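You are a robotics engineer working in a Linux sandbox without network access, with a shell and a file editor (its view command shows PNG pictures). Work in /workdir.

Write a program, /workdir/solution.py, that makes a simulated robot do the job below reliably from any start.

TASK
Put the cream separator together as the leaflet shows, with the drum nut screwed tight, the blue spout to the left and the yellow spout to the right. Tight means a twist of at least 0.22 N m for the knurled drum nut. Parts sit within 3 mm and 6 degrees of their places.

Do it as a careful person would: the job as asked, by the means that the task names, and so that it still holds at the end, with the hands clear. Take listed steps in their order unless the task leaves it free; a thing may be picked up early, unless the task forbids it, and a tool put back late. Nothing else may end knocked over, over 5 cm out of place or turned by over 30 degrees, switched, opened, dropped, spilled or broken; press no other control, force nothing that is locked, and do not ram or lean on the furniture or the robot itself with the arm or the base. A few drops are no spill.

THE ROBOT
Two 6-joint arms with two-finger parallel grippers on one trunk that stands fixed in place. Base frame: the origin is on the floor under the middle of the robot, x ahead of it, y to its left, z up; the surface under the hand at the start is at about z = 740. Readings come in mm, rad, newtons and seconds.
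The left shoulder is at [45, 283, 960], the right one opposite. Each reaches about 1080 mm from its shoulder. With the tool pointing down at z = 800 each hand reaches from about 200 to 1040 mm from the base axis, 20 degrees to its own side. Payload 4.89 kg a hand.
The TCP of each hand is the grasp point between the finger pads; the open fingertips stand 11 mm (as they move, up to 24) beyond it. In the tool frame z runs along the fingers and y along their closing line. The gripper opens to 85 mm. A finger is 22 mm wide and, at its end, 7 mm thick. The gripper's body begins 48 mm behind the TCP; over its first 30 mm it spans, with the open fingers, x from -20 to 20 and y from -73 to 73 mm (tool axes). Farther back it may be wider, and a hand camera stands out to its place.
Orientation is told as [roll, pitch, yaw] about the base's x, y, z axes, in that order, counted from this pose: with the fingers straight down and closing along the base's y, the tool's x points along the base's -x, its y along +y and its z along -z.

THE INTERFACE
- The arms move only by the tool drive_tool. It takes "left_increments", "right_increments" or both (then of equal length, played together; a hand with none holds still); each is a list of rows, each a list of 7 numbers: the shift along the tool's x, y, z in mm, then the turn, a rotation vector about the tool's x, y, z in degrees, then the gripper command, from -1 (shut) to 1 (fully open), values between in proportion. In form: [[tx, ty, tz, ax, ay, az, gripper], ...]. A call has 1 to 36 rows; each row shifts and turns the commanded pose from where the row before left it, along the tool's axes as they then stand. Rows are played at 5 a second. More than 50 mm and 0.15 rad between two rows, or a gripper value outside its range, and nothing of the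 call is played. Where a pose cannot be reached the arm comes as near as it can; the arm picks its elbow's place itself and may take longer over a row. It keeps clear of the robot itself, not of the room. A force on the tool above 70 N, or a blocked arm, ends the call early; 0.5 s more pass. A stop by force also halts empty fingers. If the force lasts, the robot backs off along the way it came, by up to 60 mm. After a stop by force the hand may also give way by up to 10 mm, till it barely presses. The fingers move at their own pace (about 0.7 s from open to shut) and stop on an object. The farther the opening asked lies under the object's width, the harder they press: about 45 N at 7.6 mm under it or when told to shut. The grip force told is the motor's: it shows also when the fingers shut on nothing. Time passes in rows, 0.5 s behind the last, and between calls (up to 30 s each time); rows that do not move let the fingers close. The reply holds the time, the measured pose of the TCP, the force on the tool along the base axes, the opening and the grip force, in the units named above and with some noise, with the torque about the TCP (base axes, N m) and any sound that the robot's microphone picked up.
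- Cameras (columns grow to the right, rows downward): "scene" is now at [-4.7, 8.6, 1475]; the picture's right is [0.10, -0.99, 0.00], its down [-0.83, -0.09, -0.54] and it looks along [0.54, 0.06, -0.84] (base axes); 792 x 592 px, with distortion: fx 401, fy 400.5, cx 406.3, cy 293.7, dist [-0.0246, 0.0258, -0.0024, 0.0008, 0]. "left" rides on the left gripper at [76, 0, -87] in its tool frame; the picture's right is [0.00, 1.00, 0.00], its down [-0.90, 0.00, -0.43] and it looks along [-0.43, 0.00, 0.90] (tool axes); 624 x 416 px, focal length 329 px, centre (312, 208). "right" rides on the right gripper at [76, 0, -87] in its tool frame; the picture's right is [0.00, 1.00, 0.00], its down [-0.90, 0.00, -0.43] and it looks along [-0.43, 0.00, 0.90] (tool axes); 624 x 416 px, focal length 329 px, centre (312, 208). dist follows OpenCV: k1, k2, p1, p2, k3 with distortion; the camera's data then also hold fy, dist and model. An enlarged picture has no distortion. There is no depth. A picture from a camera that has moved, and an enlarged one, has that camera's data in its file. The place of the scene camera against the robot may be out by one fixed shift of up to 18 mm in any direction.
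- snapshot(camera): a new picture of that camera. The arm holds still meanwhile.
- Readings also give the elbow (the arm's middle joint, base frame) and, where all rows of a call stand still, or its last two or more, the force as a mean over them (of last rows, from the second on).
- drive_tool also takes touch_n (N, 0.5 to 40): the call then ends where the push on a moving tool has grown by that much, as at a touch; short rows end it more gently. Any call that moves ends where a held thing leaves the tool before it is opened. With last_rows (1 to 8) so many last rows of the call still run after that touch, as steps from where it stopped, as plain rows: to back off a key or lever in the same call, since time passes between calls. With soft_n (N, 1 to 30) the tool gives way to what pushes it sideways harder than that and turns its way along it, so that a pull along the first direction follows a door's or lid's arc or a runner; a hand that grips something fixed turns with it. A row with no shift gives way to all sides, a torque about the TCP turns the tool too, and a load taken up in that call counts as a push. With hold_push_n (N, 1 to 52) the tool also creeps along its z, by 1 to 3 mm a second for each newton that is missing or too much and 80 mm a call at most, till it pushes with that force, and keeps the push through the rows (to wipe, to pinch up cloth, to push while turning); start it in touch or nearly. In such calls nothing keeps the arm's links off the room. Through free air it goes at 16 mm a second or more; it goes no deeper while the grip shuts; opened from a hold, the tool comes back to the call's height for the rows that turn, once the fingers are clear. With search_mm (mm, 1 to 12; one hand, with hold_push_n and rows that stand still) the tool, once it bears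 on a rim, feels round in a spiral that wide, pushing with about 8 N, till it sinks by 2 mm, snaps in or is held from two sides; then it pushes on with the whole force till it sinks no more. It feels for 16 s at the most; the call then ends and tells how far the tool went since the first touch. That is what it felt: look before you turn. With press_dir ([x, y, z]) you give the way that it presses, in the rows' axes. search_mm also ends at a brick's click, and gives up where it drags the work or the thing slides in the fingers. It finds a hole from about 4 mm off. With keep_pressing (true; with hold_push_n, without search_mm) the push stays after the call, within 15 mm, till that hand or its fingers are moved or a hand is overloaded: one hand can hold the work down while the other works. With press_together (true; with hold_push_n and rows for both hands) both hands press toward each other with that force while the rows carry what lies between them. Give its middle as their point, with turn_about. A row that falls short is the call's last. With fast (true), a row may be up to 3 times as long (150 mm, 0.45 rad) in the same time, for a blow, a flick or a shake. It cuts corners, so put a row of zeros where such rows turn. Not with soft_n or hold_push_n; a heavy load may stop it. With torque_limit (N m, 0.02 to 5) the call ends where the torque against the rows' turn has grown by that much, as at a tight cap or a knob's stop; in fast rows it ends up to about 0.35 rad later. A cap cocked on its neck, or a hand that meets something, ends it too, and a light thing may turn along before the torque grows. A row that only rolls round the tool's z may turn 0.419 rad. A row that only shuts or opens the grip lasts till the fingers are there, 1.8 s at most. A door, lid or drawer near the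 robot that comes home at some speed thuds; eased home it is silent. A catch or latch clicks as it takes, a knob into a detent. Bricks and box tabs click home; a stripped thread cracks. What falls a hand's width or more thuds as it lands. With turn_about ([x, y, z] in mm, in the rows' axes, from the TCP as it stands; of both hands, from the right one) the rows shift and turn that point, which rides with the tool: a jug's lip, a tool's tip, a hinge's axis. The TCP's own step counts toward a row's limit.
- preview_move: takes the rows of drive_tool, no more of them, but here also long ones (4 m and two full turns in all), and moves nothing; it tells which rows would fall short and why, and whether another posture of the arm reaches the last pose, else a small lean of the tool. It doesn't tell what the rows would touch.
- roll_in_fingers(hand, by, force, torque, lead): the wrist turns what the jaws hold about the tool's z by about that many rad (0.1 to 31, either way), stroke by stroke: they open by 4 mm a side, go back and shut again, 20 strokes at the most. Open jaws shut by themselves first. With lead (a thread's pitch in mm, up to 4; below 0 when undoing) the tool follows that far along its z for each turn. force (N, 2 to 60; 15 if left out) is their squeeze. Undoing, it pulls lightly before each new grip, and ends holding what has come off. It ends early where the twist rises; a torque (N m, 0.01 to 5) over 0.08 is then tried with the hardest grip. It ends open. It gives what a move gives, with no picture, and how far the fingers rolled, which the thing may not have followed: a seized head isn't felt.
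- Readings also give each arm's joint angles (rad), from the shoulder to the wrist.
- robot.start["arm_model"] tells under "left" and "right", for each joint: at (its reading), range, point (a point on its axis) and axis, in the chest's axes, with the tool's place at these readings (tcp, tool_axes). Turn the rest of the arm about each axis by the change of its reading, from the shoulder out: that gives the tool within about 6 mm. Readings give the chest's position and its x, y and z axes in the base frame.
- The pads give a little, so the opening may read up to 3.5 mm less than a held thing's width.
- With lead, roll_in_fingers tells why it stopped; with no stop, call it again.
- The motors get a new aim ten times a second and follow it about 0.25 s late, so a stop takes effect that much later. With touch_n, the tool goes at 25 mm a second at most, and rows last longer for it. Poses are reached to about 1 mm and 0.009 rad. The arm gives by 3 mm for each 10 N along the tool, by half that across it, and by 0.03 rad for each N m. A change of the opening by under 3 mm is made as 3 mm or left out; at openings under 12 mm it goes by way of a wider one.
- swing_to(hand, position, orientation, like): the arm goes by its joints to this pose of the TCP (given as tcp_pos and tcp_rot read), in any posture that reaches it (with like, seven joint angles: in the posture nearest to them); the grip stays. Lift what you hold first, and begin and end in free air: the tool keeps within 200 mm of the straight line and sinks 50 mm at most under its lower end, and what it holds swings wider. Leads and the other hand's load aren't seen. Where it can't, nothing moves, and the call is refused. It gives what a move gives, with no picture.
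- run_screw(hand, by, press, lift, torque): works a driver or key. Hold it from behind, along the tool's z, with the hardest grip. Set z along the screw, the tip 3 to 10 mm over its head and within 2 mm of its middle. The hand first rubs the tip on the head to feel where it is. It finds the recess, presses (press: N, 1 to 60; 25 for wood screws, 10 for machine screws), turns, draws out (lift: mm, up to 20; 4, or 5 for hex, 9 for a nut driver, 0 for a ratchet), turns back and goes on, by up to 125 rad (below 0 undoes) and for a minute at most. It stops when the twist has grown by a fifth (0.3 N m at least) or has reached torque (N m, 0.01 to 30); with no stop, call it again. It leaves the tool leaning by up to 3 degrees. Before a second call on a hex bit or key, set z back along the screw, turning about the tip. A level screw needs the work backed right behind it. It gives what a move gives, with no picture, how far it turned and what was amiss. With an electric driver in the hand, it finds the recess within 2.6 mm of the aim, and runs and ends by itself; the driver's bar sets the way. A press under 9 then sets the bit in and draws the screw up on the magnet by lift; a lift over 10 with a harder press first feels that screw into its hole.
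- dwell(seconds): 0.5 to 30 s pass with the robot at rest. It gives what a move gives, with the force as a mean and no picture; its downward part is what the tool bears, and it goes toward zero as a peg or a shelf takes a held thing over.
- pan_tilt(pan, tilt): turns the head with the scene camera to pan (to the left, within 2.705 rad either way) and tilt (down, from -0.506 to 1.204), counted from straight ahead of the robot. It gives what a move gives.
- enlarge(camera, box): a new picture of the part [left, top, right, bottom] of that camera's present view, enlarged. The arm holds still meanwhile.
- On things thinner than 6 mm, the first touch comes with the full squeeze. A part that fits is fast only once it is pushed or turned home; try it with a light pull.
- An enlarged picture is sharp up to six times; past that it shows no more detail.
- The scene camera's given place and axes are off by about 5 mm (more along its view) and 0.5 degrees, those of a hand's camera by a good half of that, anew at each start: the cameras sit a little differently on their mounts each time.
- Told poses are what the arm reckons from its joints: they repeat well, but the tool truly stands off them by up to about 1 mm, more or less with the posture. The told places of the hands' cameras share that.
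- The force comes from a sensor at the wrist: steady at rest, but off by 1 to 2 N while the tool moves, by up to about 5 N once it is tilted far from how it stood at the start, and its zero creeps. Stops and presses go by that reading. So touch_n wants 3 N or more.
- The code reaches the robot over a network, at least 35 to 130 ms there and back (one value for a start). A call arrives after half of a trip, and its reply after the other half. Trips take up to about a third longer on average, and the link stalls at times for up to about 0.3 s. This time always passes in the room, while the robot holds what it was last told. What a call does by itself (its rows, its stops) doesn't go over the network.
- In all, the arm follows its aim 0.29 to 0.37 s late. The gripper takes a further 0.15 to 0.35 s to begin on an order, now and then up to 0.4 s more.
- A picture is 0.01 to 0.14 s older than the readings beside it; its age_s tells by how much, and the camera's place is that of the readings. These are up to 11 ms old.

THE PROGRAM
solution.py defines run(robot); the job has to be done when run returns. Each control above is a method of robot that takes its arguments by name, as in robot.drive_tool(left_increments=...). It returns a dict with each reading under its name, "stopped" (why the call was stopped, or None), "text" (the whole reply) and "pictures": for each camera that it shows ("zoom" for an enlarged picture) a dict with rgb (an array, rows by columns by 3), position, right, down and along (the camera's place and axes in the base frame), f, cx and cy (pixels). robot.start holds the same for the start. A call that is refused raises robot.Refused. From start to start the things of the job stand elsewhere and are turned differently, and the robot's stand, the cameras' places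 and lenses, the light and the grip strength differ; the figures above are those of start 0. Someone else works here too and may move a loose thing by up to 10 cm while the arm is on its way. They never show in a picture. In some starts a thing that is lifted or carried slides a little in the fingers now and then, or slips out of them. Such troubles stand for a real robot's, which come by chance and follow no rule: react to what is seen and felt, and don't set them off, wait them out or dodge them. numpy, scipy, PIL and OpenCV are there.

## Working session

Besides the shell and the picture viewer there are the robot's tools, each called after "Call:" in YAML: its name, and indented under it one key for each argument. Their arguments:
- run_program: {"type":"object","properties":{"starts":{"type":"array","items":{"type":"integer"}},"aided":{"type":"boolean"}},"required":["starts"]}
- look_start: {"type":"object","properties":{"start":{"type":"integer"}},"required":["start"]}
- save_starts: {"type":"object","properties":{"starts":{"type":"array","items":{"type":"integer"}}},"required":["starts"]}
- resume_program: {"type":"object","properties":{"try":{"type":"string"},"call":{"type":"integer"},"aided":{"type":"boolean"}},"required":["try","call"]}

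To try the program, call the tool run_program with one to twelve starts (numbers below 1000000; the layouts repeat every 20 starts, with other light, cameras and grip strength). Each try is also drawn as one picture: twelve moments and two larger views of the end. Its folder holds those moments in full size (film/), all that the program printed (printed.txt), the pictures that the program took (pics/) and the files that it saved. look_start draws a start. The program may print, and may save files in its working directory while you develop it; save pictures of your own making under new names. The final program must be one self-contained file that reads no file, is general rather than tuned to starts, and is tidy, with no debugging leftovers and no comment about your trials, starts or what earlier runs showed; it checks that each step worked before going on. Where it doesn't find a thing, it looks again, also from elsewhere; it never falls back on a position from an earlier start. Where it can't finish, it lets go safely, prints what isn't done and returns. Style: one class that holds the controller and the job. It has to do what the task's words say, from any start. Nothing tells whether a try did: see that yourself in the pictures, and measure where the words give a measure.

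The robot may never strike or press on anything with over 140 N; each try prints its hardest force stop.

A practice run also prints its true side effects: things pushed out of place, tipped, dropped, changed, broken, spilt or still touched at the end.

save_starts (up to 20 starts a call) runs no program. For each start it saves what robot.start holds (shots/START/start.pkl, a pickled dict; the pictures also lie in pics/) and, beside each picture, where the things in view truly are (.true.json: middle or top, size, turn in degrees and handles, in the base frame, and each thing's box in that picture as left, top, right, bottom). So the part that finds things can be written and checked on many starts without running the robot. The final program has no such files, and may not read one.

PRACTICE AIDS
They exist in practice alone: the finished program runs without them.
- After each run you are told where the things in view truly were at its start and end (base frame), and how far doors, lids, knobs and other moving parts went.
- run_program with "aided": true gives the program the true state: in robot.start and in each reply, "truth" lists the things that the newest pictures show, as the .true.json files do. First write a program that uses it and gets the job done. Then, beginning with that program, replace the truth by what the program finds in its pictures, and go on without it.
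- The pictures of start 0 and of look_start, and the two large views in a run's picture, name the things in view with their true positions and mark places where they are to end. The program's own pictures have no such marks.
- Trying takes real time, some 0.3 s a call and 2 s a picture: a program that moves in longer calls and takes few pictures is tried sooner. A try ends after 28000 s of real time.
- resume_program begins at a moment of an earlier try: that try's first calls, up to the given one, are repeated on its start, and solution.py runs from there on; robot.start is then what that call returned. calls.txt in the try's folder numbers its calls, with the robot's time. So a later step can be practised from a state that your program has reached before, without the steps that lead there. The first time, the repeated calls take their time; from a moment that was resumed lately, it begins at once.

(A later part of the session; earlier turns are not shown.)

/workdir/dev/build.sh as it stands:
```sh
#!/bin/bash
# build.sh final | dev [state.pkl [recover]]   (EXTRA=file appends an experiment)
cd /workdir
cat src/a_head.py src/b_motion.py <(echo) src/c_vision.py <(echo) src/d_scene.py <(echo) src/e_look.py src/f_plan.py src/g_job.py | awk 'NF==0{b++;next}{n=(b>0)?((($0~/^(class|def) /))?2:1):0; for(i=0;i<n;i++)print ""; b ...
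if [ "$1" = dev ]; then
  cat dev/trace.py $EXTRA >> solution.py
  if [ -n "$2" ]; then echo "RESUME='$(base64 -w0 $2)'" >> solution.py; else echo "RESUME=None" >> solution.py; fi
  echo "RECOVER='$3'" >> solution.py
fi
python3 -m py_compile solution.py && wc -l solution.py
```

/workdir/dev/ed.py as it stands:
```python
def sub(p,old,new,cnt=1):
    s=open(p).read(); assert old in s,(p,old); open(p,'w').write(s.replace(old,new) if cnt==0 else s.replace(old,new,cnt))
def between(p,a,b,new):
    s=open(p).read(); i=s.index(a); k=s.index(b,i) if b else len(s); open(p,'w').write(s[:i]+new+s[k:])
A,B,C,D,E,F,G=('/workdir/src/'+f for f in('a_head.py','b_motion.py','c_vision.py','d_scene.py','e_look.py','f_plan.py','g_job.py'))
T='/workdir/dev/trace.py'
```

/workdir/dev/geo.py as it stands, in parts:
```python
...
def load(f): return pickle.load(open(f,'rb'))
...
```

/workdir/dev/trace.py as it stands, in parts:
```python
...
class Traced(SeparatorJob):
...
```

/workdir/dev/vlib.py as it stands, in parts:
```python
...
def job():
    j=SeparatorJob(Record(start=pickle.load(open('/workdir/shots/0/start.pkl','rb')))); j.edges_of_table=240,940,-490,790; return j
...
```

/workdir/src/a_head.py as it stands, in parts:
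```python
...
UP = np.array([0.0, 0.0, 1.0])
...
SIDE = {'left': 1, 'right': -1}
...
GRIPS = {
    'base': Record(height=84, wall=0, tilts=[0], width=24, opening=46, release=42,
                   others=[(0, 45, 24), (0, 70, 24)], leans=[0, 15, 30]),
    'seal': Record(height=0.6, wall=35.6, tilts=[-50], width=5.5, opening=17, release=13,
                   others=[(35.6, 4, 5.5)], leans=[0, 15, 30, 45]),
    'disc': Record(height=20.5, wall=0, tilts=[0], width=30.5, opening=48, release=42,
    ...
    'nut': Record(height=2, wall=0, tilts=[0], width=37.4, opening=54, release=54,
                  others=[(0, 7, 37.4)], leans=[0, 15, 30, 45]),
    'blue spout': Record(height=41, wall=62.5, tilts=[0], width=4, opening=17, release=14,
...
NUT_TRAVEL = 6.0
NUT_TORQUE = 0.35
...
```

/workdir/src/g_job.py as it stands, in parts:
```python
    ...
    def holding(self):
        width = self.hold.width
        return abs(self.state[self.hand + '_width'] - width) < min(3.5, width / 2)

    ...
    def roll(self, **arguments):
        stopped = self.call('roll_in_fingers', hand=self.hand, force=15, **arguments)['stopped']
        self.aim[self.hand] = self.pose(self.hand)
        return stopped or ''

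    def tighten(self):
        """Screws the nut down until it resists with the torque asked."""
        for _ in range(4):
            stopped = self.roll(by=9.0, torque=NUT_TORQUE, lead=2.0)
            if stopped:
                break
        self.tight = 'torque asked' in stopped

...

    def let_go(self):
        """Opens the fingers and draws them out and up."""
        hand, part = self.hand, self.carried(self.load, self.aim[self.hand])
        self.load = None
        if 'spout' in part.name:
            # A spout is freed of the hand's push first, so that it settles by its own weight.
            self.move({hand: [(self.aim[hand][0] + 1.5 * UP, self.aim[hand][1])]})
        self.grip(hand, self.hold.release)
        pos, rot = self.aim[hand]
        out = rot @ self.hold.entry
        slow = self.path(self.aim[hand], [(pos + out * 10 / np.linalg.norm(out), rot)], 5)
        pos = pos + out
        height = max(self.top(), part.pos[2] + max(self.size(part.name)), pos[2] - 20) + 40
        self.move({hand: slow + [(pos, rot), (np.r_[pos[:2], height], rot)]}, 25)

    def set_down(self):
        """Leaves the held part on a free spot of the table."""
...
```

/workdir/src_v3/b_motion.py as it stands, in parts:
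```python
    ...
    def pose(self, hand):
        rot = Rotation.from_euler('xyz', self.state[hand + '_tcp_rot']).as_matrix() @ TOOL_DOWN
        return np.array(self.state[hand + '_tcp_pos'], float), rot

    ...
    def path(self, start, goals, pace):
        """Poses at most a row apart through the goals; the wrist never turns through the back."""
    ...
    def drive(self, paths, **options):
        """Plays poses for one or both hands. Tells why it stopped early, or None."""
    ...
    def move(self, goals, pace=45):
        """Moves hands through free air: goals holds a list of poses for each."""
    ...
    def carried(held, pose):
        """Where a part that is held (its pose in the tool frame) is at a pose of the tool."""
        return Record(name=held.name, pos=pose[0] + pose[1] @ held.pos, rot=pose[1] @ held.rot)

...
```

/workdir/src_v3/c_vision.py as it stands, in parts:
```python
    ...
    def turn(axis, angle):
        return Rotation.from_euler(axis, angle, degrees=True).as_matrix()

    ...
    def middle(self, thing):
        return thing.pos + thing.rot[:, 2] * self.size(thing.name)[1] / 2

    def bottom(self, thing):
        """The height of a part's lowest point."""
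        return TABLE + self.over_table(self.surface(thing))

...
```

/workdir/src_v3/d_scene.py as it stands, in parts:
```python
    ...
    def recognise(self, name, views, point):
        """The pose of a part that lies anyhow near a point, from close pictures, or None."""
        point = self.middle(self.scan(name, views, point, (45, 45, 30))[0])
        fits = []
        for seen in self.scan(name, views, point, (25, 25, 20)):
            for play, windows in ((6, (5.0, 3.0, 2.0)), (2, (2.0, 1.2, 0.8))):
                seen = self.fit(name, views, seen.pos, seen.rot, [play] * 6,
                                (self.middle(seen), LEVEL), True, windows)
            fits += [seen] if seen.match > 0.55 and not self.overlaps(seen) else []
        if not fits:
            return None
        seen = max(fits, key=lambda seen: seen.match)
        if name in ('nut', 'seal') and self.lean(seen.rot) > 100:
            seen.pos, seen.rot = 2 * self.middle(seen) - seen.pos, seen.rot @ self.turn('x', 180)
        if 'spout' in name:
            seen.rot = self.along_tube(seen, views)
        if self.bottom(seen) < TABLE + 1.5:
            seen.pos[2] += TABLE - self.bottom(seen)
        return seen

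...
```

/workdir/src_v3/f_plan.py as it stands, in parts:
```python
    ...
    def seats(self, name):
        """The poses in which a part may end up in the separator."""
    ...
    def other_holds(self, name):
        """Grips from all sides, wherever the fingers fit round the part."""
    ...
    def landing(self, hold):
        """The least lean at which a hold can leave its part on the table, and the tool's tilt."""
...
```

View /workdir/t.png

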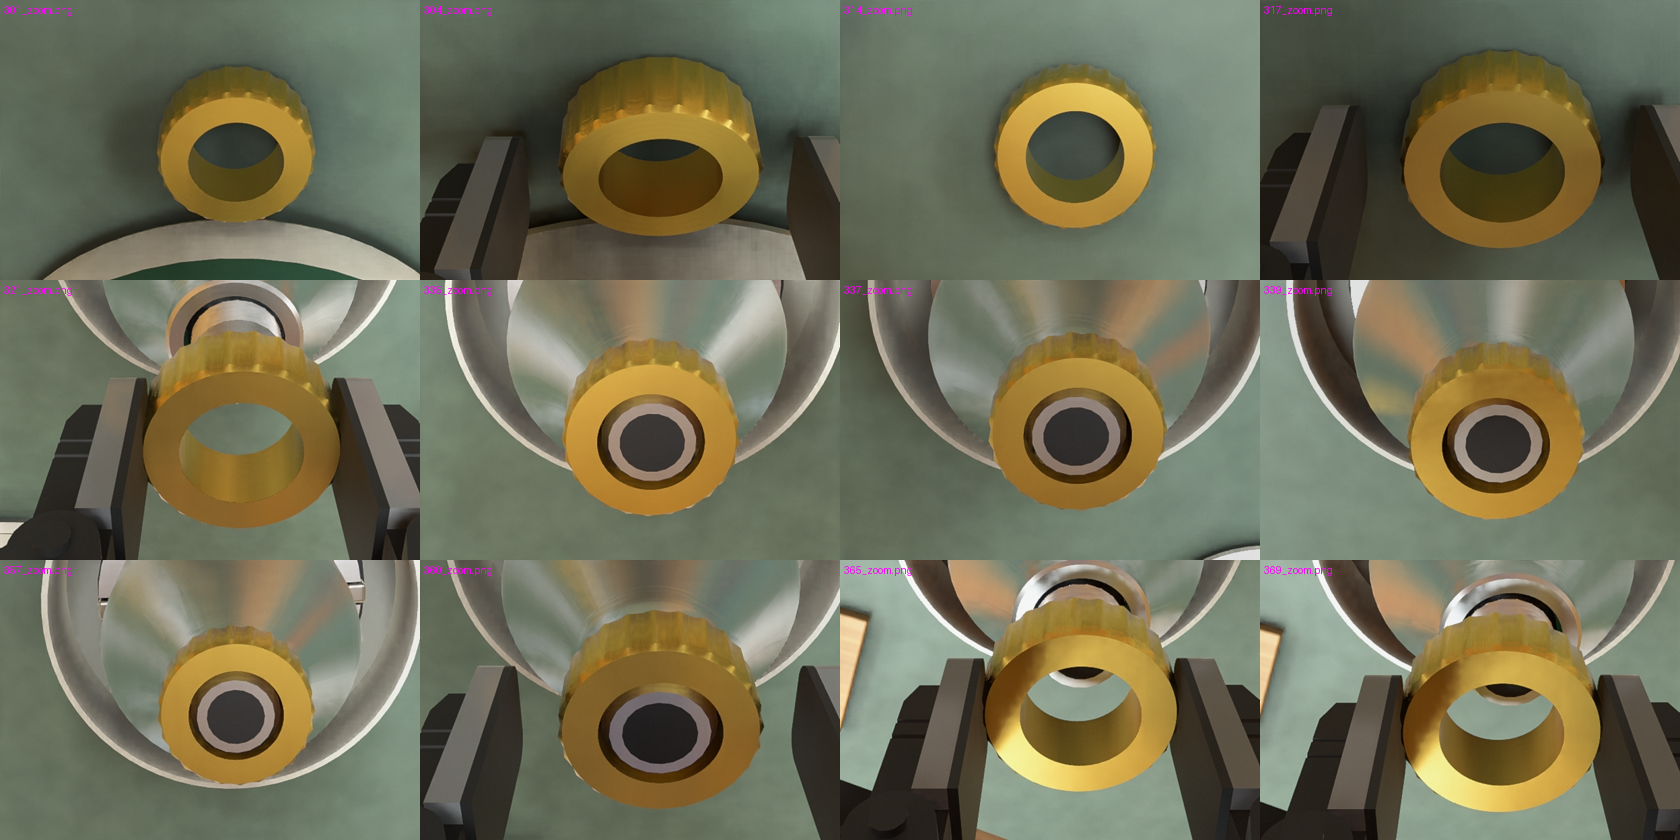

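```bash
cd /workdir; cp solution.py final_036.py; cat > solution.py <<'E'
import numpy as np
def show(tag,r,robot):
    z=robot.enlarge(camera='right',box=[212,200,412,400])
    nut=[(t['centre'],t['yaw'],t['tilt']) for t in z.get('truth') or [] if 'nut' in t['name']]
    print(tag,{k:r.get(k) for k in r if k.startswith('right') and 'elbow' not in k or k in('stopped','fingers rolled','strokes','heard')},nut)
def run(robot):
    r=robot.start; show('start',r,robot)
    for k in range(4):
        r=robot.roll_in_fingers(hand='right',force=15,by=9.0,torque=0.35,lead=2.0); show(k,r,robot)
        print([l for l in r['text'].split('\n') if not l.startswith(('left','right','chest','head','truth'))][:8])
E
grep -n "nut" runs/034_start3[0-9]/log.txt | grep -i "gauge\|inspect" | head -5 | cut -c1-200; for s in 31 32 33; do awk '/===== install nut/{p=1} /===== install blue/{p=0} p' runs/034_start$s/log.txt | grep "roll\|feel touch" | cut -c1-150; done
```

```text
runs/034_start31/log.txt:116:[444s c231]   gauge m0.94 d_in_tool [-0.1  0.2  0.6] [ 0.  0. -0.]  v064_gauge_nut
runs/034_start31/log.txt:118:[453s c235]   gauge m0.80 d_in_tool [-0.1  0.1  0.7] [-0.  0.  0.]  v065_gauge_nut
runs/034_start31/log.txt:125:[564s c244]   inspect [nut, 45.00] -> <nut [452.1 114.2 919.7] h0.0 l0.3 m0.79>  v066_inspect_nut 
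runs/034_start32/log.txt:117:[418s c225]   gauge m0.98 d_in_tool [ 0.1 -0.1  0.6] [ 0. -0. -0.]  v063_gauge_nut
runs/034_start32/log.txt:119:[426s c229]   gauge m0.97 d_in_tool [0.1 0.1 0.7] [ 0. -0. -0.]  v064_gauge_nut
[457s c237]   feel touch at [452.5 114.1 951.2] vs goal [-0.4 -0.2 12.3] F[-1.1, -0.6, 1.9] w36.7
[500s c238]    roll 9.006 5 [451.2 114.3 949.4]
[544s c239]    roll 9.006 5 [451.3 114.8 948.4]
[559s c240]    roll 0.663 2 [451.3 114.4 948.4]
[429s c231]   feel touch at [567.  142.4 951.4] vs goal [ 0.2 -0.5 12.3] F[1.0, -0.1, 0.4] w38.1
[471s c232]    roll 9.006 5 [566.5 143.  949.2]
[515s c233]    roll 9.006 5 [566.3 142.4 946.6]
[530s c234]    roll 1.065 3 [565.9 142.2 946.7]
[406s c224]   feel touch at [454.1 144.6 950.9] vs goal [ 0.2  0.1 12.4] F[-0.1, 0.3, 1.0] w38.1
[448s c225]    roll 9.006 5 [453.7 145.1 948.5]
[490s c226]    roll 9.006 5 [452.6 145.  945.8]
[506s c227]    roll 1.169 3 [453.  144.9 945.4]
```

Call:
resume_program:
  try: "036_start1010"
  call: 285
  aided: true

```text
start 1010: the program ran to its end; ended at 651 s after 9 calls; force stops 0; side effects: none; picture: runs/037_start1010/film.png
truly, at the start (base frame, mm): separator motor middle [565.0, 43.0, 792.0], turned -175.0 degrees; drum base middle [454.0, -136.0, 799.0], turned -172.0 degrees; rubber seal middle [386.0, 139.0, 759.0], turned -83.0 degrees; cone disc middle [576.0, -102.0, 753.0], turned -97.0 degrees; cone disc middle [586.0, -199.0, 753.0], turned 167.0 degrees; cone disc middle [572.0, -290.0, 753.0], turned -62.0 degrees; cone disc middle [707.0, 42.0, 753.0], turned 133.0 degrees; cone disc middle [724.0, -56.0, 753.0], turned 161.0 degrees; cone disc middle [718.0, -170.0, 753.0], turned -174.0 degrees; parting disc middle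 [599.0, -493.0, 755.0], turned -82.0 degrees; drum hood middle [678.0, -392.0, 786.0], turned -8.0 degrees; skim milk spout middle [458.0, 426.0, 777.0], turned 86.0 degrees; cream spout middle [403.0, -317.0, 763.0], turned -96.0 degrees; float chamber middle [727.0, 233.0, 771.0], turned -127.0 degrees; float middle [543.0, 203.0, 752.0], turned -87.0 degrees; milk bowl middle [691.0, 479.0, 781.0], turned 131.0 degrees
truly, at the end (base frame, mm): separator motor middle [566.0, 41.0, 792.0], turned -91.0 degrees; drum base middle [567.0, 41.0, 873.0], turned -91.0 degrees; rubber seal middle [566.0, 41.0, 825.0], turned -83.0 degrees; cone disc middle [567.0, 40.0, 848.0], turned -85.0 degrees; cone disc middle [567.0, 40.0, 872.0], turned 165.0 degrees; cone disc middle [567.0, 40.0, 880.0], turned -68.0 degrees; cone disc middle [567.0, 40.0, 840.0], turned 136.0 degrees; cone disc middle [567.0, 40.0, 856.0], turned 161.0 degrees; cone disc middle [567.0, 40.0, 864.0], turned -175.0 degrees; drum hood middle [567.0, 41.0, 874.0], turned -13.0 degrees; skim milk spout middle [458.0, 426.0, 777.0], turned 86.0 degrees; cream spout middle [403.0, -317.0, 763.0], turned -96.0 degrees; float chamber middle [727.0, 233.0, 771.0], turned -127.0 degrees; float middle [543.0, 203.0, 752.0], turned -87.0 degrees; milk bowl middle [691.0, 479.0, 781.0], turned 131.0 degrees; milk stopper middle [375.0, 225.0, 796.0], turned -83.0 degrees
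start {'stopped': "stopped in row 11 (right hand): the force on the tool changed by as much as was asked; the commanded pose now lies on the row's line, as far along as the tool got", 'right_tcp_pos': [566.1, 41.4, 945.1], 'right_tcp_rot': [0.0, -0.005, 0.0], 'right_wrist_force': [0.1, 0.4, 0.7], 'right_moment': [-0.07, -0.03, 0.01], 'right_width': 36.6, 'right_finger_force': 30.0, 'right_joint angles': [0.543, 0.508, 0.0, 1.442, 1.953, 1.574, 0.543], "right joints allow a turn about the tool's z of": [2.443, -3.491]} []
0 {'stopped': None, 'right_tcp_pos': [566.5, 40.9, 944.9], 'right_tcp_rot': [-0.014, -0.01, 0.434], 'right_wrist_force': [0.2, 0.6, 0.1], 'right_mean force': [0.16, 0.53, -0.04], 'right_moment': [-0.1, 0.03, 0.01], 'right_width': 55.1, 'right_finger_force': 0.0, 'right_joint angles': [0.546, 0.508, 0.0, 1.445, 1.96, 1.585, 0.112], 'fingers rolled': 9.006, 'strokes': 5} []
['clock: 532.1', 'fingers rolled: 9.006', 'strokes: 5']
1 {'stopped': None, 'right_tcp_pos': [565.8, 40.4, 946.0], 'right_tcp_rot': [-0.03, 0.003, 0.862], 'right_wrist_force': [0.5, 0.2, 0.1], 'right_mean force': [0.42, 0.16, 0.15], 'right_moment': [-0.02, 0.06, 0.03], 'right_width': 55.1, 'right_finger_force': 0.1, 'right_joint angles': [0.552, 0.506, 0.0, 1.44, 1.953, 1.599, -0.312], 'fingers rolled': 9.006, 'strokes': 5} []
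['clock: 575.2', 'fingers rolled: 9.006', 'strokes: 5']
2 {'stopped': None, 'right_tcp_pos': [565.9, 39.9, 947.1], 'right_tcp_rot': [0.017, -0.016, -1.855], 'right_wrist_force': [0.4, 0.5, 0.2], 'right_mean force': [0.31, 0.22, 0.59], 'right_moment': [-0.07, 0.06, 0.02], 'right_width': 55.1, 'right_finger_force': 0.0, 'right_joint angles': [0.55, 0.508, 0.0, 1.435, 1.943, 1.595, 2.405], 'fingers rolled': 9.006, 'strokes': 4} []
['clock: 608.7', 'fingers rolled: 9.006', 'strokes: 4']
3 {'stopped': None, 'right_tcp_pos': [566.8, 40.8, 948.6], 'right_tcp_rot': [0.01, -0.024, -1.434], 'right_wrist_force': [0.5, 0.1, -0.3], 'right_mean force': [0.29, 0.15, -0.15], 'right_moment': [-0.03, 0.07, 0.02], 'right_width': 55.1, 'right_finger_force': 0.0, 'right_joint angles': [0.55, 0.51, 0.0, 1.428, 1.937, 1.597, 1.984], 'fingers rolled': 9.006, 'strokes': 4} []
['clock: 651.4', 'fingers rolled: 9.006', 'strokes: 4']
```

```bash
cd /workdir/runs/036_start1010/pics; python3 - <<'E'
from PIL import Image, ImageDraw
import glob
fs=['272_zoom.png','275_zoom.png','314_zoom.png','317_zoom.png','335_zoom.png']+glob.glob('../../034_start32/v*inspect_nut.png')
W,H=624,416
im=Image.new('RGB',(W*2,H*3))
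for i,f in enumerate(fs):
    a=Image.open(f).convert('RGB').resize((W,H)); ImageDraw.Draw(a).text((4,4),f,fill=(255,0,255)); im.paste(a,(i%2*W,i//2*H))
im.save('/workdir/t.png')
E
cd /workdir; python3 - <<'E'
import pickle,glob,json
n=0
for f in sorted(glob.glob('runs/0[23]*/v*.pkl')):
    if 'nut' not in f: continue
    p=pickle.load(open(f,'rb'))
    for t in p['truth'] or []:
        if 'nut' in t['name']: print(f,t['centre'],t['yaw'],t['tilt']); n+=1
    if n>30: break
E
ls runs/036_start1010/film | head -30
```

```text
00_0s.png
01_31s.png
02_74s.png
03_101s.png
04_135s.png
05_171s.png
06_229s.png
07_286s.png
08_359s.png
09_447s.png
10_609s.png
11_733s.png
```

View /workdir/t.png

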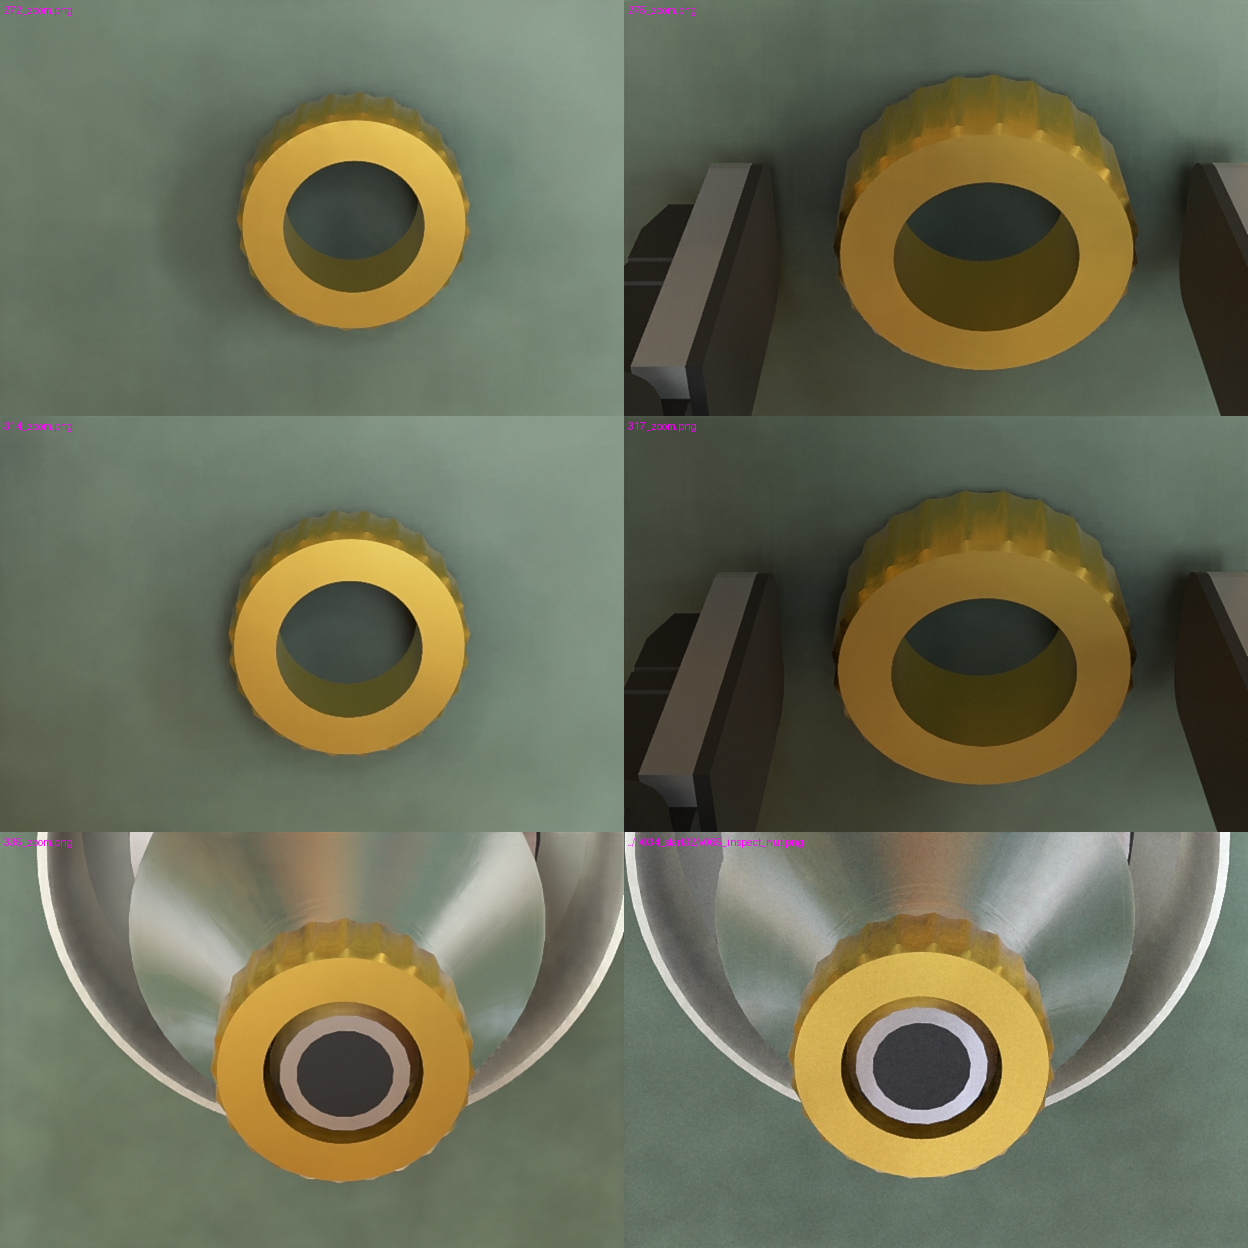

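```bash
cd /workdir; cat > solution.py <<'E'
import numpy as np
def run(robot):
    def go(rows):
        r=robot.drive_tool(right_increments=rows); print(r['stopped'],r['right_tcp_pos'],r['right_tcp_rot'],r['right_width'])
    def show():
        z=robot.snapshot(camera='right')
        print(len(z['truth']),[t for t in z['truth'] if 'nut' in t['name']])
    go([[0,0,-10,0,0,0,-1]]*3+[[0,0,-30,0,0,0,-1]]*3); show()
    go([[0,-40,0,0,0,0,-1]]*9); show()
    go([[0,0,0,0,-8,0,-1]]*6); show()
E
```

```text
(no output)
```

Call:
resume_program:
  try: "036_start1010"
  call: 285
  aided: true

```text
start 1010: the program ran to its end; ended at 496 s after 6 calls; force stops 0; side effects: sep nut is still touched; picture: runs/038_start1010/film.png
truly, at the start (base frame, mm): separator motor middle [565.0, 43.0, 792.0], turned -175.0 degrees; drum base middle [454.0, -136.0, 799.0], turned -172.0 degrees; rubber seal middle [386.0, 139.0, 759.0], turned -83.0 degrees; cone disc middle [576.0, -102.0, 753.0], turned -97.0 degrees; cone disc middle [586.0, -199.0, 753.0], turned 167.0 degrees; cone disc middle [572.0, -290.0, 753.0], turned -62.0 degrees; cone disc middle [707.0, 42.0, 753.0], turned 133.0 degrees; cone disc middle [724.0, -56.0, 753.0], turned 161.0 degrees; cone disc middle [718.0, -170.0, 753.0], turned -174.0 degrees; parting disc middle [599.0, -493.0, 755.0], turned -82.0 degrees; drum hood middle [678.0, -392.0, 786.0], turned -8.0 degrees; skim milk spout middle [458.0, 426.0, 777.0], turned 86.0 degrees; cream spout middle [403.0, -317.0, 763.0], turned -96.0 degrees; float chamber middle [727.0, 233.0, 771.0], turned -127.0 degrees; float middle [543.0, 203.0, 752.0], turned -87.0 degrees; milk bowl middle [691.0, 479.0, 781.0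], turned 131.0 degrees
truly, at the end (base frame, mm): separator motor middle [566.0, 41.0, 792.0], turned -91.0 degrees; drum base middle [566.0, 42.0, 873.0], turned -91.0 degrees; rubber seal middle [566.0, 42.0, 825.0], turned -83.0 degrees; drum hood middle [567.0, 42.0, 874.0], turned -13.0 degrees; skim milk spout middle [458.0, 426.0, 777.0], turned 86.0 degrees; cream spout middle [403.0, -317.0, 763.0], turned -96.0 degrees; float chamber middle [727.0, 233.0, 771.0], turned -127.0 degrees; float middle [543.0, 203.0, 752.0], turned -87.0 degrees; milk bowl middle [691.0, 479.0, 781.0], turned 131.0 degrees; milk stopper middle [375.0, 225.0, 796.0], turned -83.0 degrees; knurled drum nut middle [579.0, -318.0, 1053.0], turned 21.0 degrees; leaflet middle [892.0, -250.0, 873.0], turned -91.0 degrees; drying board middle [382.0, 171.0, 751.0], turned -83.0 degrees
None [565.0, 41.5, 1065.3] [-0.002, -0.003, 0.0] 36.6
12 [{'name': 'knurled drum nut', 'centre': [565.0, 41.0, 1048.0], 'size': [38.0, 38.0, 14.0], 'yaw': 15.0, 'tilt': 180, 'foot_top_z': [1040.0, 1055.0]}]
None [565.5, -318.5, 1064.8] [-0.002, -0.003, 0.0] 36.6
13 [{'name': 'knurled drum nut', 'centre': [566.0, -318.0, 1047.0], 'size': [38.0, 38.0, 14.0], 'yaw': 15.0, 'tilt': 180, 'foot_top_z': [1040.0, 1054.0]}]
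None [565.6, -318.3, 1065.1] [-0.002, -0.846, 0.002] 36.6
13 [{'name': 'knurled drum nut', 'centre': [579.0, -318.0, 1053.0], 'size': [38.0, 38.0, 14.0], 'yaw': 21.0, 'tilt': 132, 'foot_top_z': [1032.0, 1075.0]}]
```

```bash
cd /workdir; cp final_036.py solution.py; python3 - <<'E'
import json,numpy as np
for k in('360','365','369'):
    j=json.load(open(f'/workdir/runs/036_start1010/pics/{k}_zoom.json')); r=np.array(j['right']); print(k,'yaw',np.degrees(np.arctan2(-r[0],r[1])).round(),np.round(j['position']))
E
python3 - <<'E'
exec(open('/workdir/dev/vlib.py').read())
j=job()
GRIPS['nut'].leans=[0,15,30,45,60,90]
for h in j.other_holds('nut'):
    print(h.tilt,h.pos.round(0),'cost',round(h.cost,1),j.landing(h))
E
```

```text
360 yaw -5.0 [ 489.   48. 1030.]
365 yaw -153.0 [ 633.   77. 1060.]
369 yaw -153.0 [ 632.   80. 1059.]
-180 [-0.  0.  5.] cost 2.0 None
-180 [-0.  0. 11.] cost 3.0 None
-180 [-7.  0.  5.] cost 3.0 None
-180 [-7.  0. 11.] cost 4.0 None
-180 [7. 0. 5.] cost 3.0 None
-180 [ 7.  0. 11.] cost 4.0 None
-165 [-2.  0.  5.] cost 2.0 None
-165 [-2.  0. 11.] cost 3.0 None
-165 [-9.  0.  5.] cost 3.0 None
-165 [-9.  0. 11.] cost 4.0 None
-165 [5. 0. 5.] cost 3.0 None
-165 [ 5.  0. 11.] cost 4.0 None
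-150 [-4.  0.  6.] cost 2.0 (90, np.float64(-60.0))
-150 [-3.  0. 12.] cost 3.0 (90, np.float64(-60.0))
-150 [-10.   0.   6.] cost 3.0 (90, np.float64(-60.0))
-150 [-10.   0.  12.] cost 4.0 (90, np.float64(-60.0))
-150 [4. 0. 6.] cost 3.0 None
-150 [ 4.  0. 12.] cost 4.0 None
-135 [-5.  0.  7.] cost 2.0 (90, np.float64(-45.0))
-135 [-5.  0. 13.] cost 3.0 (90, np.float64(-45.0))
-135 [-12.   0.   7.] cost 3.0 (90, np.float64(-45.0))
-135 [-12.   0.  13.] cost 4.0 (90, np.float64(-45.0))
-135 [2. 0. 7.] cost 3.0 None
-135 [ 2.  0. 13.] cost 4.0 (90, np.float64(-45.0))
-120 [-6.  0.  8.] cost 2.0 (60, np.float64(-60.0))
-120 [-6.  0. 14.] cost 3.0 (60, np.float64(-60.0))
-120 [-13.   0.   8.] cost 3.0 (60, np.float64(-60.0))
-120 [-13.   0.  14.] cost 4.0 (60, np.float64(-60.0))
-120 [1. 0. 8.] cost 3.0 None
-120 [ 1.  0. 14.] cost 4.0 (60, np.float64(-60.0))
-105 [-7.  0. 10.] cost 2.0 (45, np.float64(-60.0))
-105 [-7.  0. 16.] cost 3.0 (45, np.float64(-60.0))
-105 [-14.   0.  10.] cost 3.0 (45, np.float64(-60.0))
-105 [-14.   0.  16.] cost 4.0 (45, np.float64(-60.0))
-105 [ 0.  0. 10.] cost 3.0 (90, np.float64(-15.0))
-105 [ 0.  0. 16.] cost 4.0 (60, np.float64(-45.0))
-90 [-7.  0. 12.] cost 2.0 (45, np.float64(-45.0))
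-90 [-7.  0. 18.] cost 3.0 (30, np.float64(-60.0))
-90 [-14.   0.  12.] cost 3.0 (30, np.float64(-60.0))
-90 [-14.   0.  18.] cost 4.0 (30, np.float64(-60.0))
-90 [-0.  0. 12.] cost 3.0 (60, np.float64(-30.0))
-90 [ 0.  0. 18.] cost 4.0 (45, np.float64(-45.0))
-75 [-7.  0. 14.] cost 2.0 (45, np.float64(-30.0))
-75 [-7.  0. 20.] cost 3.0 (30, np.float64(-45.0))
-75 [-14.   0.  14.] cost 3.0 (15, np.float64(-60.0))
-75 [-14.   0.  20.] cost 4.0 (15, np.float64(-60.0))
-75 [ 0.  0. 14.] cost 3.0 (60, np.float64(-15.0))
-75 [ 0.  0. 20.] cost 4.0 (45, np.float64(-30.0))
-60 [-6.  0. 15.] cost 2.0 (45, np.float64(-15.0))
-60 [-6.  0. 21.] cost 3.0 (30, np.float64(-30.0))
-60 [-13.   0.  15.] cost 3.0 (15, np.float64(-45.0))
-60 [-13.   0.  21.] cost 4.0 (0, np.float64(-60.0))
-60 [ 1.  0. 15.] cost 3.0 (45, np.float64(-15.0))
-60 [ 1.  0. 21.] cost 4.0 (30, np.float64(-30.0))
-45 [-5.  0. 17.] cost 2.0 (30, np.float64(-15.0))
-45 [-5.  0. 23.] cost 3.0 (15, np.float64(-30.0))
-45 [-12.   0.  17.] cost 3.0 (15, np.float64(-60.0))
-45 [-12.   0.  23.] cost 4.0 (0, np.float64(-45.0))
-45 [ 2.  0. 17.] cost 3.0 (45, np.float64(0.0))
-45 [ 2.  0. 23.] cost 4.0 (30, np.float64(-15.0))
-30 [-4.  0. 18.] cost 2.0 (30, np.float64(0.0))
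-30 [-4.  0. 24.] cost 3.0 (15, np.float64(-15.0))
-30 [-11.   0.  18.] cost 3.0 (15, np.float64(-45.0))
-30 [-10.   0.  24.] cost 4.0 (0, np.float64(-30.0))
-30 [ 4.  0. 18.] cost 3.0 (30, np.float64(0.0))
-30 [ 4.  0. 24.] cost 4.0 (15, np.float64(-15.0))
-15 [-2.  0. 19.] cost 2.0 (15, np.float64(0.0))
-15 [-2.  0. 25.] cost 3.0 (15, np.float64(0.0))
-15 [-9.  0. 19.] cost 3.0 (15, np.float64(0.0))
-15 [-9.  0. 25.] cost 4.0 (0, np.float64(-15.0))
-15 [ 5.  0. 19.] cost 3.0 (15, np.float64(0.0))
-15 [ 5.  0. 25.] cost 4.0 (15, np.float64(0.0))
0 [ 0.  0. 19.] cost 2.0 (45, -45.0)
0 [ 0.  0. 25.] cost 3.0 (0, 0.0)
0 [-7.  0. 19.] cost 3.0 (30, -30.0)
0 [-7.  0. 25.] cost 4.0 (0, 0.0)
0 [ 7.  0. 19.] cost 3.0 (30, 30.0)
0 [ 7.  0. 25.] cost 4.0 (0, 0.0)
15 [ 2.  0. 19.] cost 2.0 (15, np.float64(0.0))
15 [ 2.  0. 25.] cost 3.0 (15, np.float64(0.0))
15 [-5.  0. 19.] cost 3.0 (15, np.float64(0.0))
15 [-5.  0. 25.] cost 4.0 (15, np.float64(0.0))
15 [ 9.  0. 19.] cost 3.0 (15, np.float64(0.0))
15 [ 9.  0. 25.] cost 4.0 (0, np.float64(15.0))
30 [ 4.  0. 18.] cost 2.0 (30, np.float64(0.0))
30 [ 4.  0. 24.] cost 3.0 (15, np.float64(15.0))
30 [-4.  0. 18.] cost 3.0 (30, np.float64(0.0))
30 [-4.  0. 24.] cost 4.0 (15, np.float64(15.0))
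30 [11.  0. 18.] cost 3.0 (15, np.float64(45.0))
30 [10.  0. 24.] cost 4.0 (0, np.float64(30.0))
45 [ 5.  0. 17.] cost 2.0 (30, np.float64(15.0))
45 [ 5.  0. 23.] cost 3.0 (15, np.float64(30.0))
45 [-2.  0. 17.] cost 3.0 (45, np.float64(0.0))
45 [-2.  0. 23.] cost 4.0 (30, np.float64(15.0))
45 [12.  0. 17.] cost 3.0 (30, np.float64(15.0))
45 [12.  0. 23.] cost 4.0 (0, np.float64(45.0))
60 [ 6.  0. 15.] cost 2.0 (45, np.float64(15.0))
60 [ 6.  0. 21.] cost 3.0 (30, np.float64(30.0))
60 [-1.  0. 15.] cost 3.0 (45, np.float64(15.0))
60 [-1.  0. 21.] cost 4.0 (30, np.float64(30.0))
60 [13.  0. 15.] cost 3.0 (15, np.float64(45.0))
60 [13.  0. 21.] cost 4.0 (15, np.float64(45.0))
75 [ 7.  0. 14.] cost 2.0 (45, np.float64(30.0))
75 [ 7.  0. 20.] cost 3.0 (30, np.float64(45.0))
75 [-0.  0. 14.] cost 3.0 (60, np.float64(15.0))
75 [-0.  0. 20.] cost 4.0 (45, np.float64(30.0))
75 [14.  0. 14.] cost 3.0 (30, np.float64(45.0))
75 [14.  0. 20.] cost 4.0 (30, np.float64(45.0))
90 [ 7.  0. 12.] cost 2.0 (45, np.float64(45.0))
90 [ 7.  0. 18.] cost 3.0 (45, np.float64(45.0))
90 [ 0.  0. 12.] cost 3.0 (60, np.float64(30.0))
90 [-0.  0. 18.] cost 4.0 (45, np.float64(45.0))
90 [14.  0. 12.] cost 3.0 (45, np.float64(45.0))
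90 [14.  0. 18.] cost 4.0 (45, np.float64(45.0))
105 [ 7.  0. 10.] cost 2.0 (60, np.float64(45.0))
105 [ 7.  0. 16.] cost 3.0 (60, np.float64(45.0))
105 [-0.  0. 10.] cost 3.0 (90, np.float64(15.0))
105 [-0.  0. 16.] cost 4.0 (60, np.float64(45.0))
105 [14.  0. 10.] cost 3.0 (60, np.float64(45.0))
105 [14.  0. 16.] cost 4.0 (60, np.float64(45.0))
120 [6. 0. 8.] cost 2.0 (90, np.float64(30.0))
120 [ 6.  0. 14.] cost 3.0 (90, np.float64(30.0))
120 [-1.  0.  8.] cost 3.0 None
120 [-1.  0. 14.] cost 4.0 (90, np.float64(30.0))
120 [13.  0.  8.] cost 3.0 (90, np.float64(30.0))
120 [13.  0. 14.] cost 4.0 (90, np.float64(30.0))
135 [5. 0. 7.] cost 2.0 (90, np.float64(45.0))
135 [ 5.  0. 13.] cost 3.0 (90, np.float64(45.0))
135 [-2.  0.  7.] cost 3.0 None
135 [-2.  0. 13.] cost 4.0 (90, np.float64(45.0))
135 [12.  0.  7.] cost 3.0 (90, np.float64(45.0))
135 [12.  0. 13.] cost 4.0 (90, np.float64(45.0))
150 [4. 0. 6.] cost 2.0 None
150 [ 3.  0. 12.] cost 3.0 None
150 [-4.  0.  6.] cost 3.0 None
150 [-4.  0. 12.] cost 4.0 None
150 [10.  0.  6.] cost 3.0 None
150 [10.  0. 12.] cost 4.0 None
165 [2. 0. 5.] cost 2.0 None
165 [ 2.  0. 11.] cost 3.0 None
165 [-5.  0.  5.] cost 3.0 None
165 [-5.  0. 11.] cost 4.0 None
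165 [9. 0. 5.] cost 3.0 None
165 [ 9.  0. 11.] cost 4.0 None
```

```bash
cd /workdir; python3 - <<'E'
import sys; sys.path.insert(0,'dev')
from ed import *
sub(A,"others=[(0, 7, 37.4)], leans=[0, 15, 30, 45]),","others=[(0, 7, 37.4)], leans=[0, 15, 30, 45, 90]),")
sub(C,"""    def bottom(self, thing):""","""    def overturn(self, thing):
        \"\"\"Takes a part whose two faces look alike to lie the other way up.\"\"\"
        thing.pos, thing.rot = 2 * self.middle(thing) - thing.pos, thing.rot @ self.turn('x', 180)

    def bottom(self, thing):""")
sub(D,"""            seen.pos, seen.rot = 2 * self.middle(seen) - seen.pos, seen.rot @ self.turn('x', 180)
""","""            self.overturn(seen)
""")
between(G,"    def tighten(self):","    def let_go(self):",'''    def unwind(self):
        """Brings a wrist that has rolled round to the back toward the front again."""
        joints, (pos, rot) = self.state[self.hand + '_joint angles'], self.aim[self.hand]
        yaw = SIDE[self.hand] * np.degrees(joints[6] - joints[0])
        if abs(yaw) > 140:
            angles = -np.sign(yaw) * np.arange(8, 90, 8)
            self.drive({self.hand: [(pos, self.turn('z', angle) @ rot) for angle in angles]})

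    def tighten(self):
        """Screws the nut down until it resists with the torque asked."""
        pos, rot = self.pose(self.hand)
        travel = self.carried(self.load, (pos, rot)).pos[2] - self.seats('nut')[0].pos[2]
        if self.holding() and travel < NUT_TRAVEL / 2:
            # Upside down, the nut slides over the thread. It is turned over on the table.
            self.move({self.hand: [(pos + 35 * UP, rot)]}, 15)
            self.set_down()
            self.overturn(self.loose[-1])
            raise RuntimeError('the nut is upside down')
        for _ in range(4):
            stopped = self.roll(by=9.0, torque=NUT_TORQUE, lead=2.0)
            if stopped:
                break
        self.tight = 'torque asked' in stopped
        self.unwind()

    def unscrew(self):
        self.tight = False
        self.roll(by=-25.0, lead=-2.0)
        pos, rot = self.aim[self.hand]
        self.drive({self.hand: [(pos + 8 * UP, rot)]})
        self.unwind()
        if not self.holding():
            raise RuntimeError('the nut does not come off')

''')
E
cat > dev/x_nut.py <<'E'
def _install(self,name,_plain=Traced.install):
    if name=='nut' and not getattr(self,'faked',0):
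        self.faked=1; self.overturn(next(t for t in self.loose if t.name=='nut'))
    if name=='blue spout' and self.faked==1:
        self.faked=2; nut=self.stack.pop(); self.loose.append(nut); name='nut'
    if name=='blue spout': raise ValueError('end of experiment')
    _plain(self,name)
Traced.install=_install
E
EXTRA=dev/x_nut.py dev/build.sh dev; grep -n "ValueError\|print_exc" solution.py
```

```text
1832 solution.py
1743:            if not isinstance(e,RuntimeError): _tb.print_exc(file=__import__('sys').stdout)
1821:    except Exception: _tb.print_exc(file=__import__('sys').stdout)
1828:    if name=='blue spout': raise ValueError('end of experiment')
```

```bash
cd /workdir; ls; cat dev/x_nut.py; wc -l src/*.py solution.py
```

```text
__pycache__
dev
final_036.py
pics
runs
shots
solution.py
src
src_v1
src_v2
src_v3
start0
t.png
t0.png
t1.png
def _install(self,name,_plain=Traced.install):
    if name=='nut' and not getattr(self,'faked',0):
        self.faked=1; self.overturn(next(t for t in self.loose if t.name=='nut'))
    if name=='blue spout' and self.faked==1:
        self.faked=2; nut=self.stack.pop(); self.loose.append(nut); name='nut'
    if name=='blue spout': raise ValueError('end of experiment')
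    _plain(self,name)
Traced.install=_install
   176 src/a_head.py
   269 src/b_motion.py
   249 src/c_vision.py
   272 src/d_scene.py
   209 src/e_look.py
   199 src/f_plan.py
   343 src/g_job.py
  1832 solution.py
  3549 total
```

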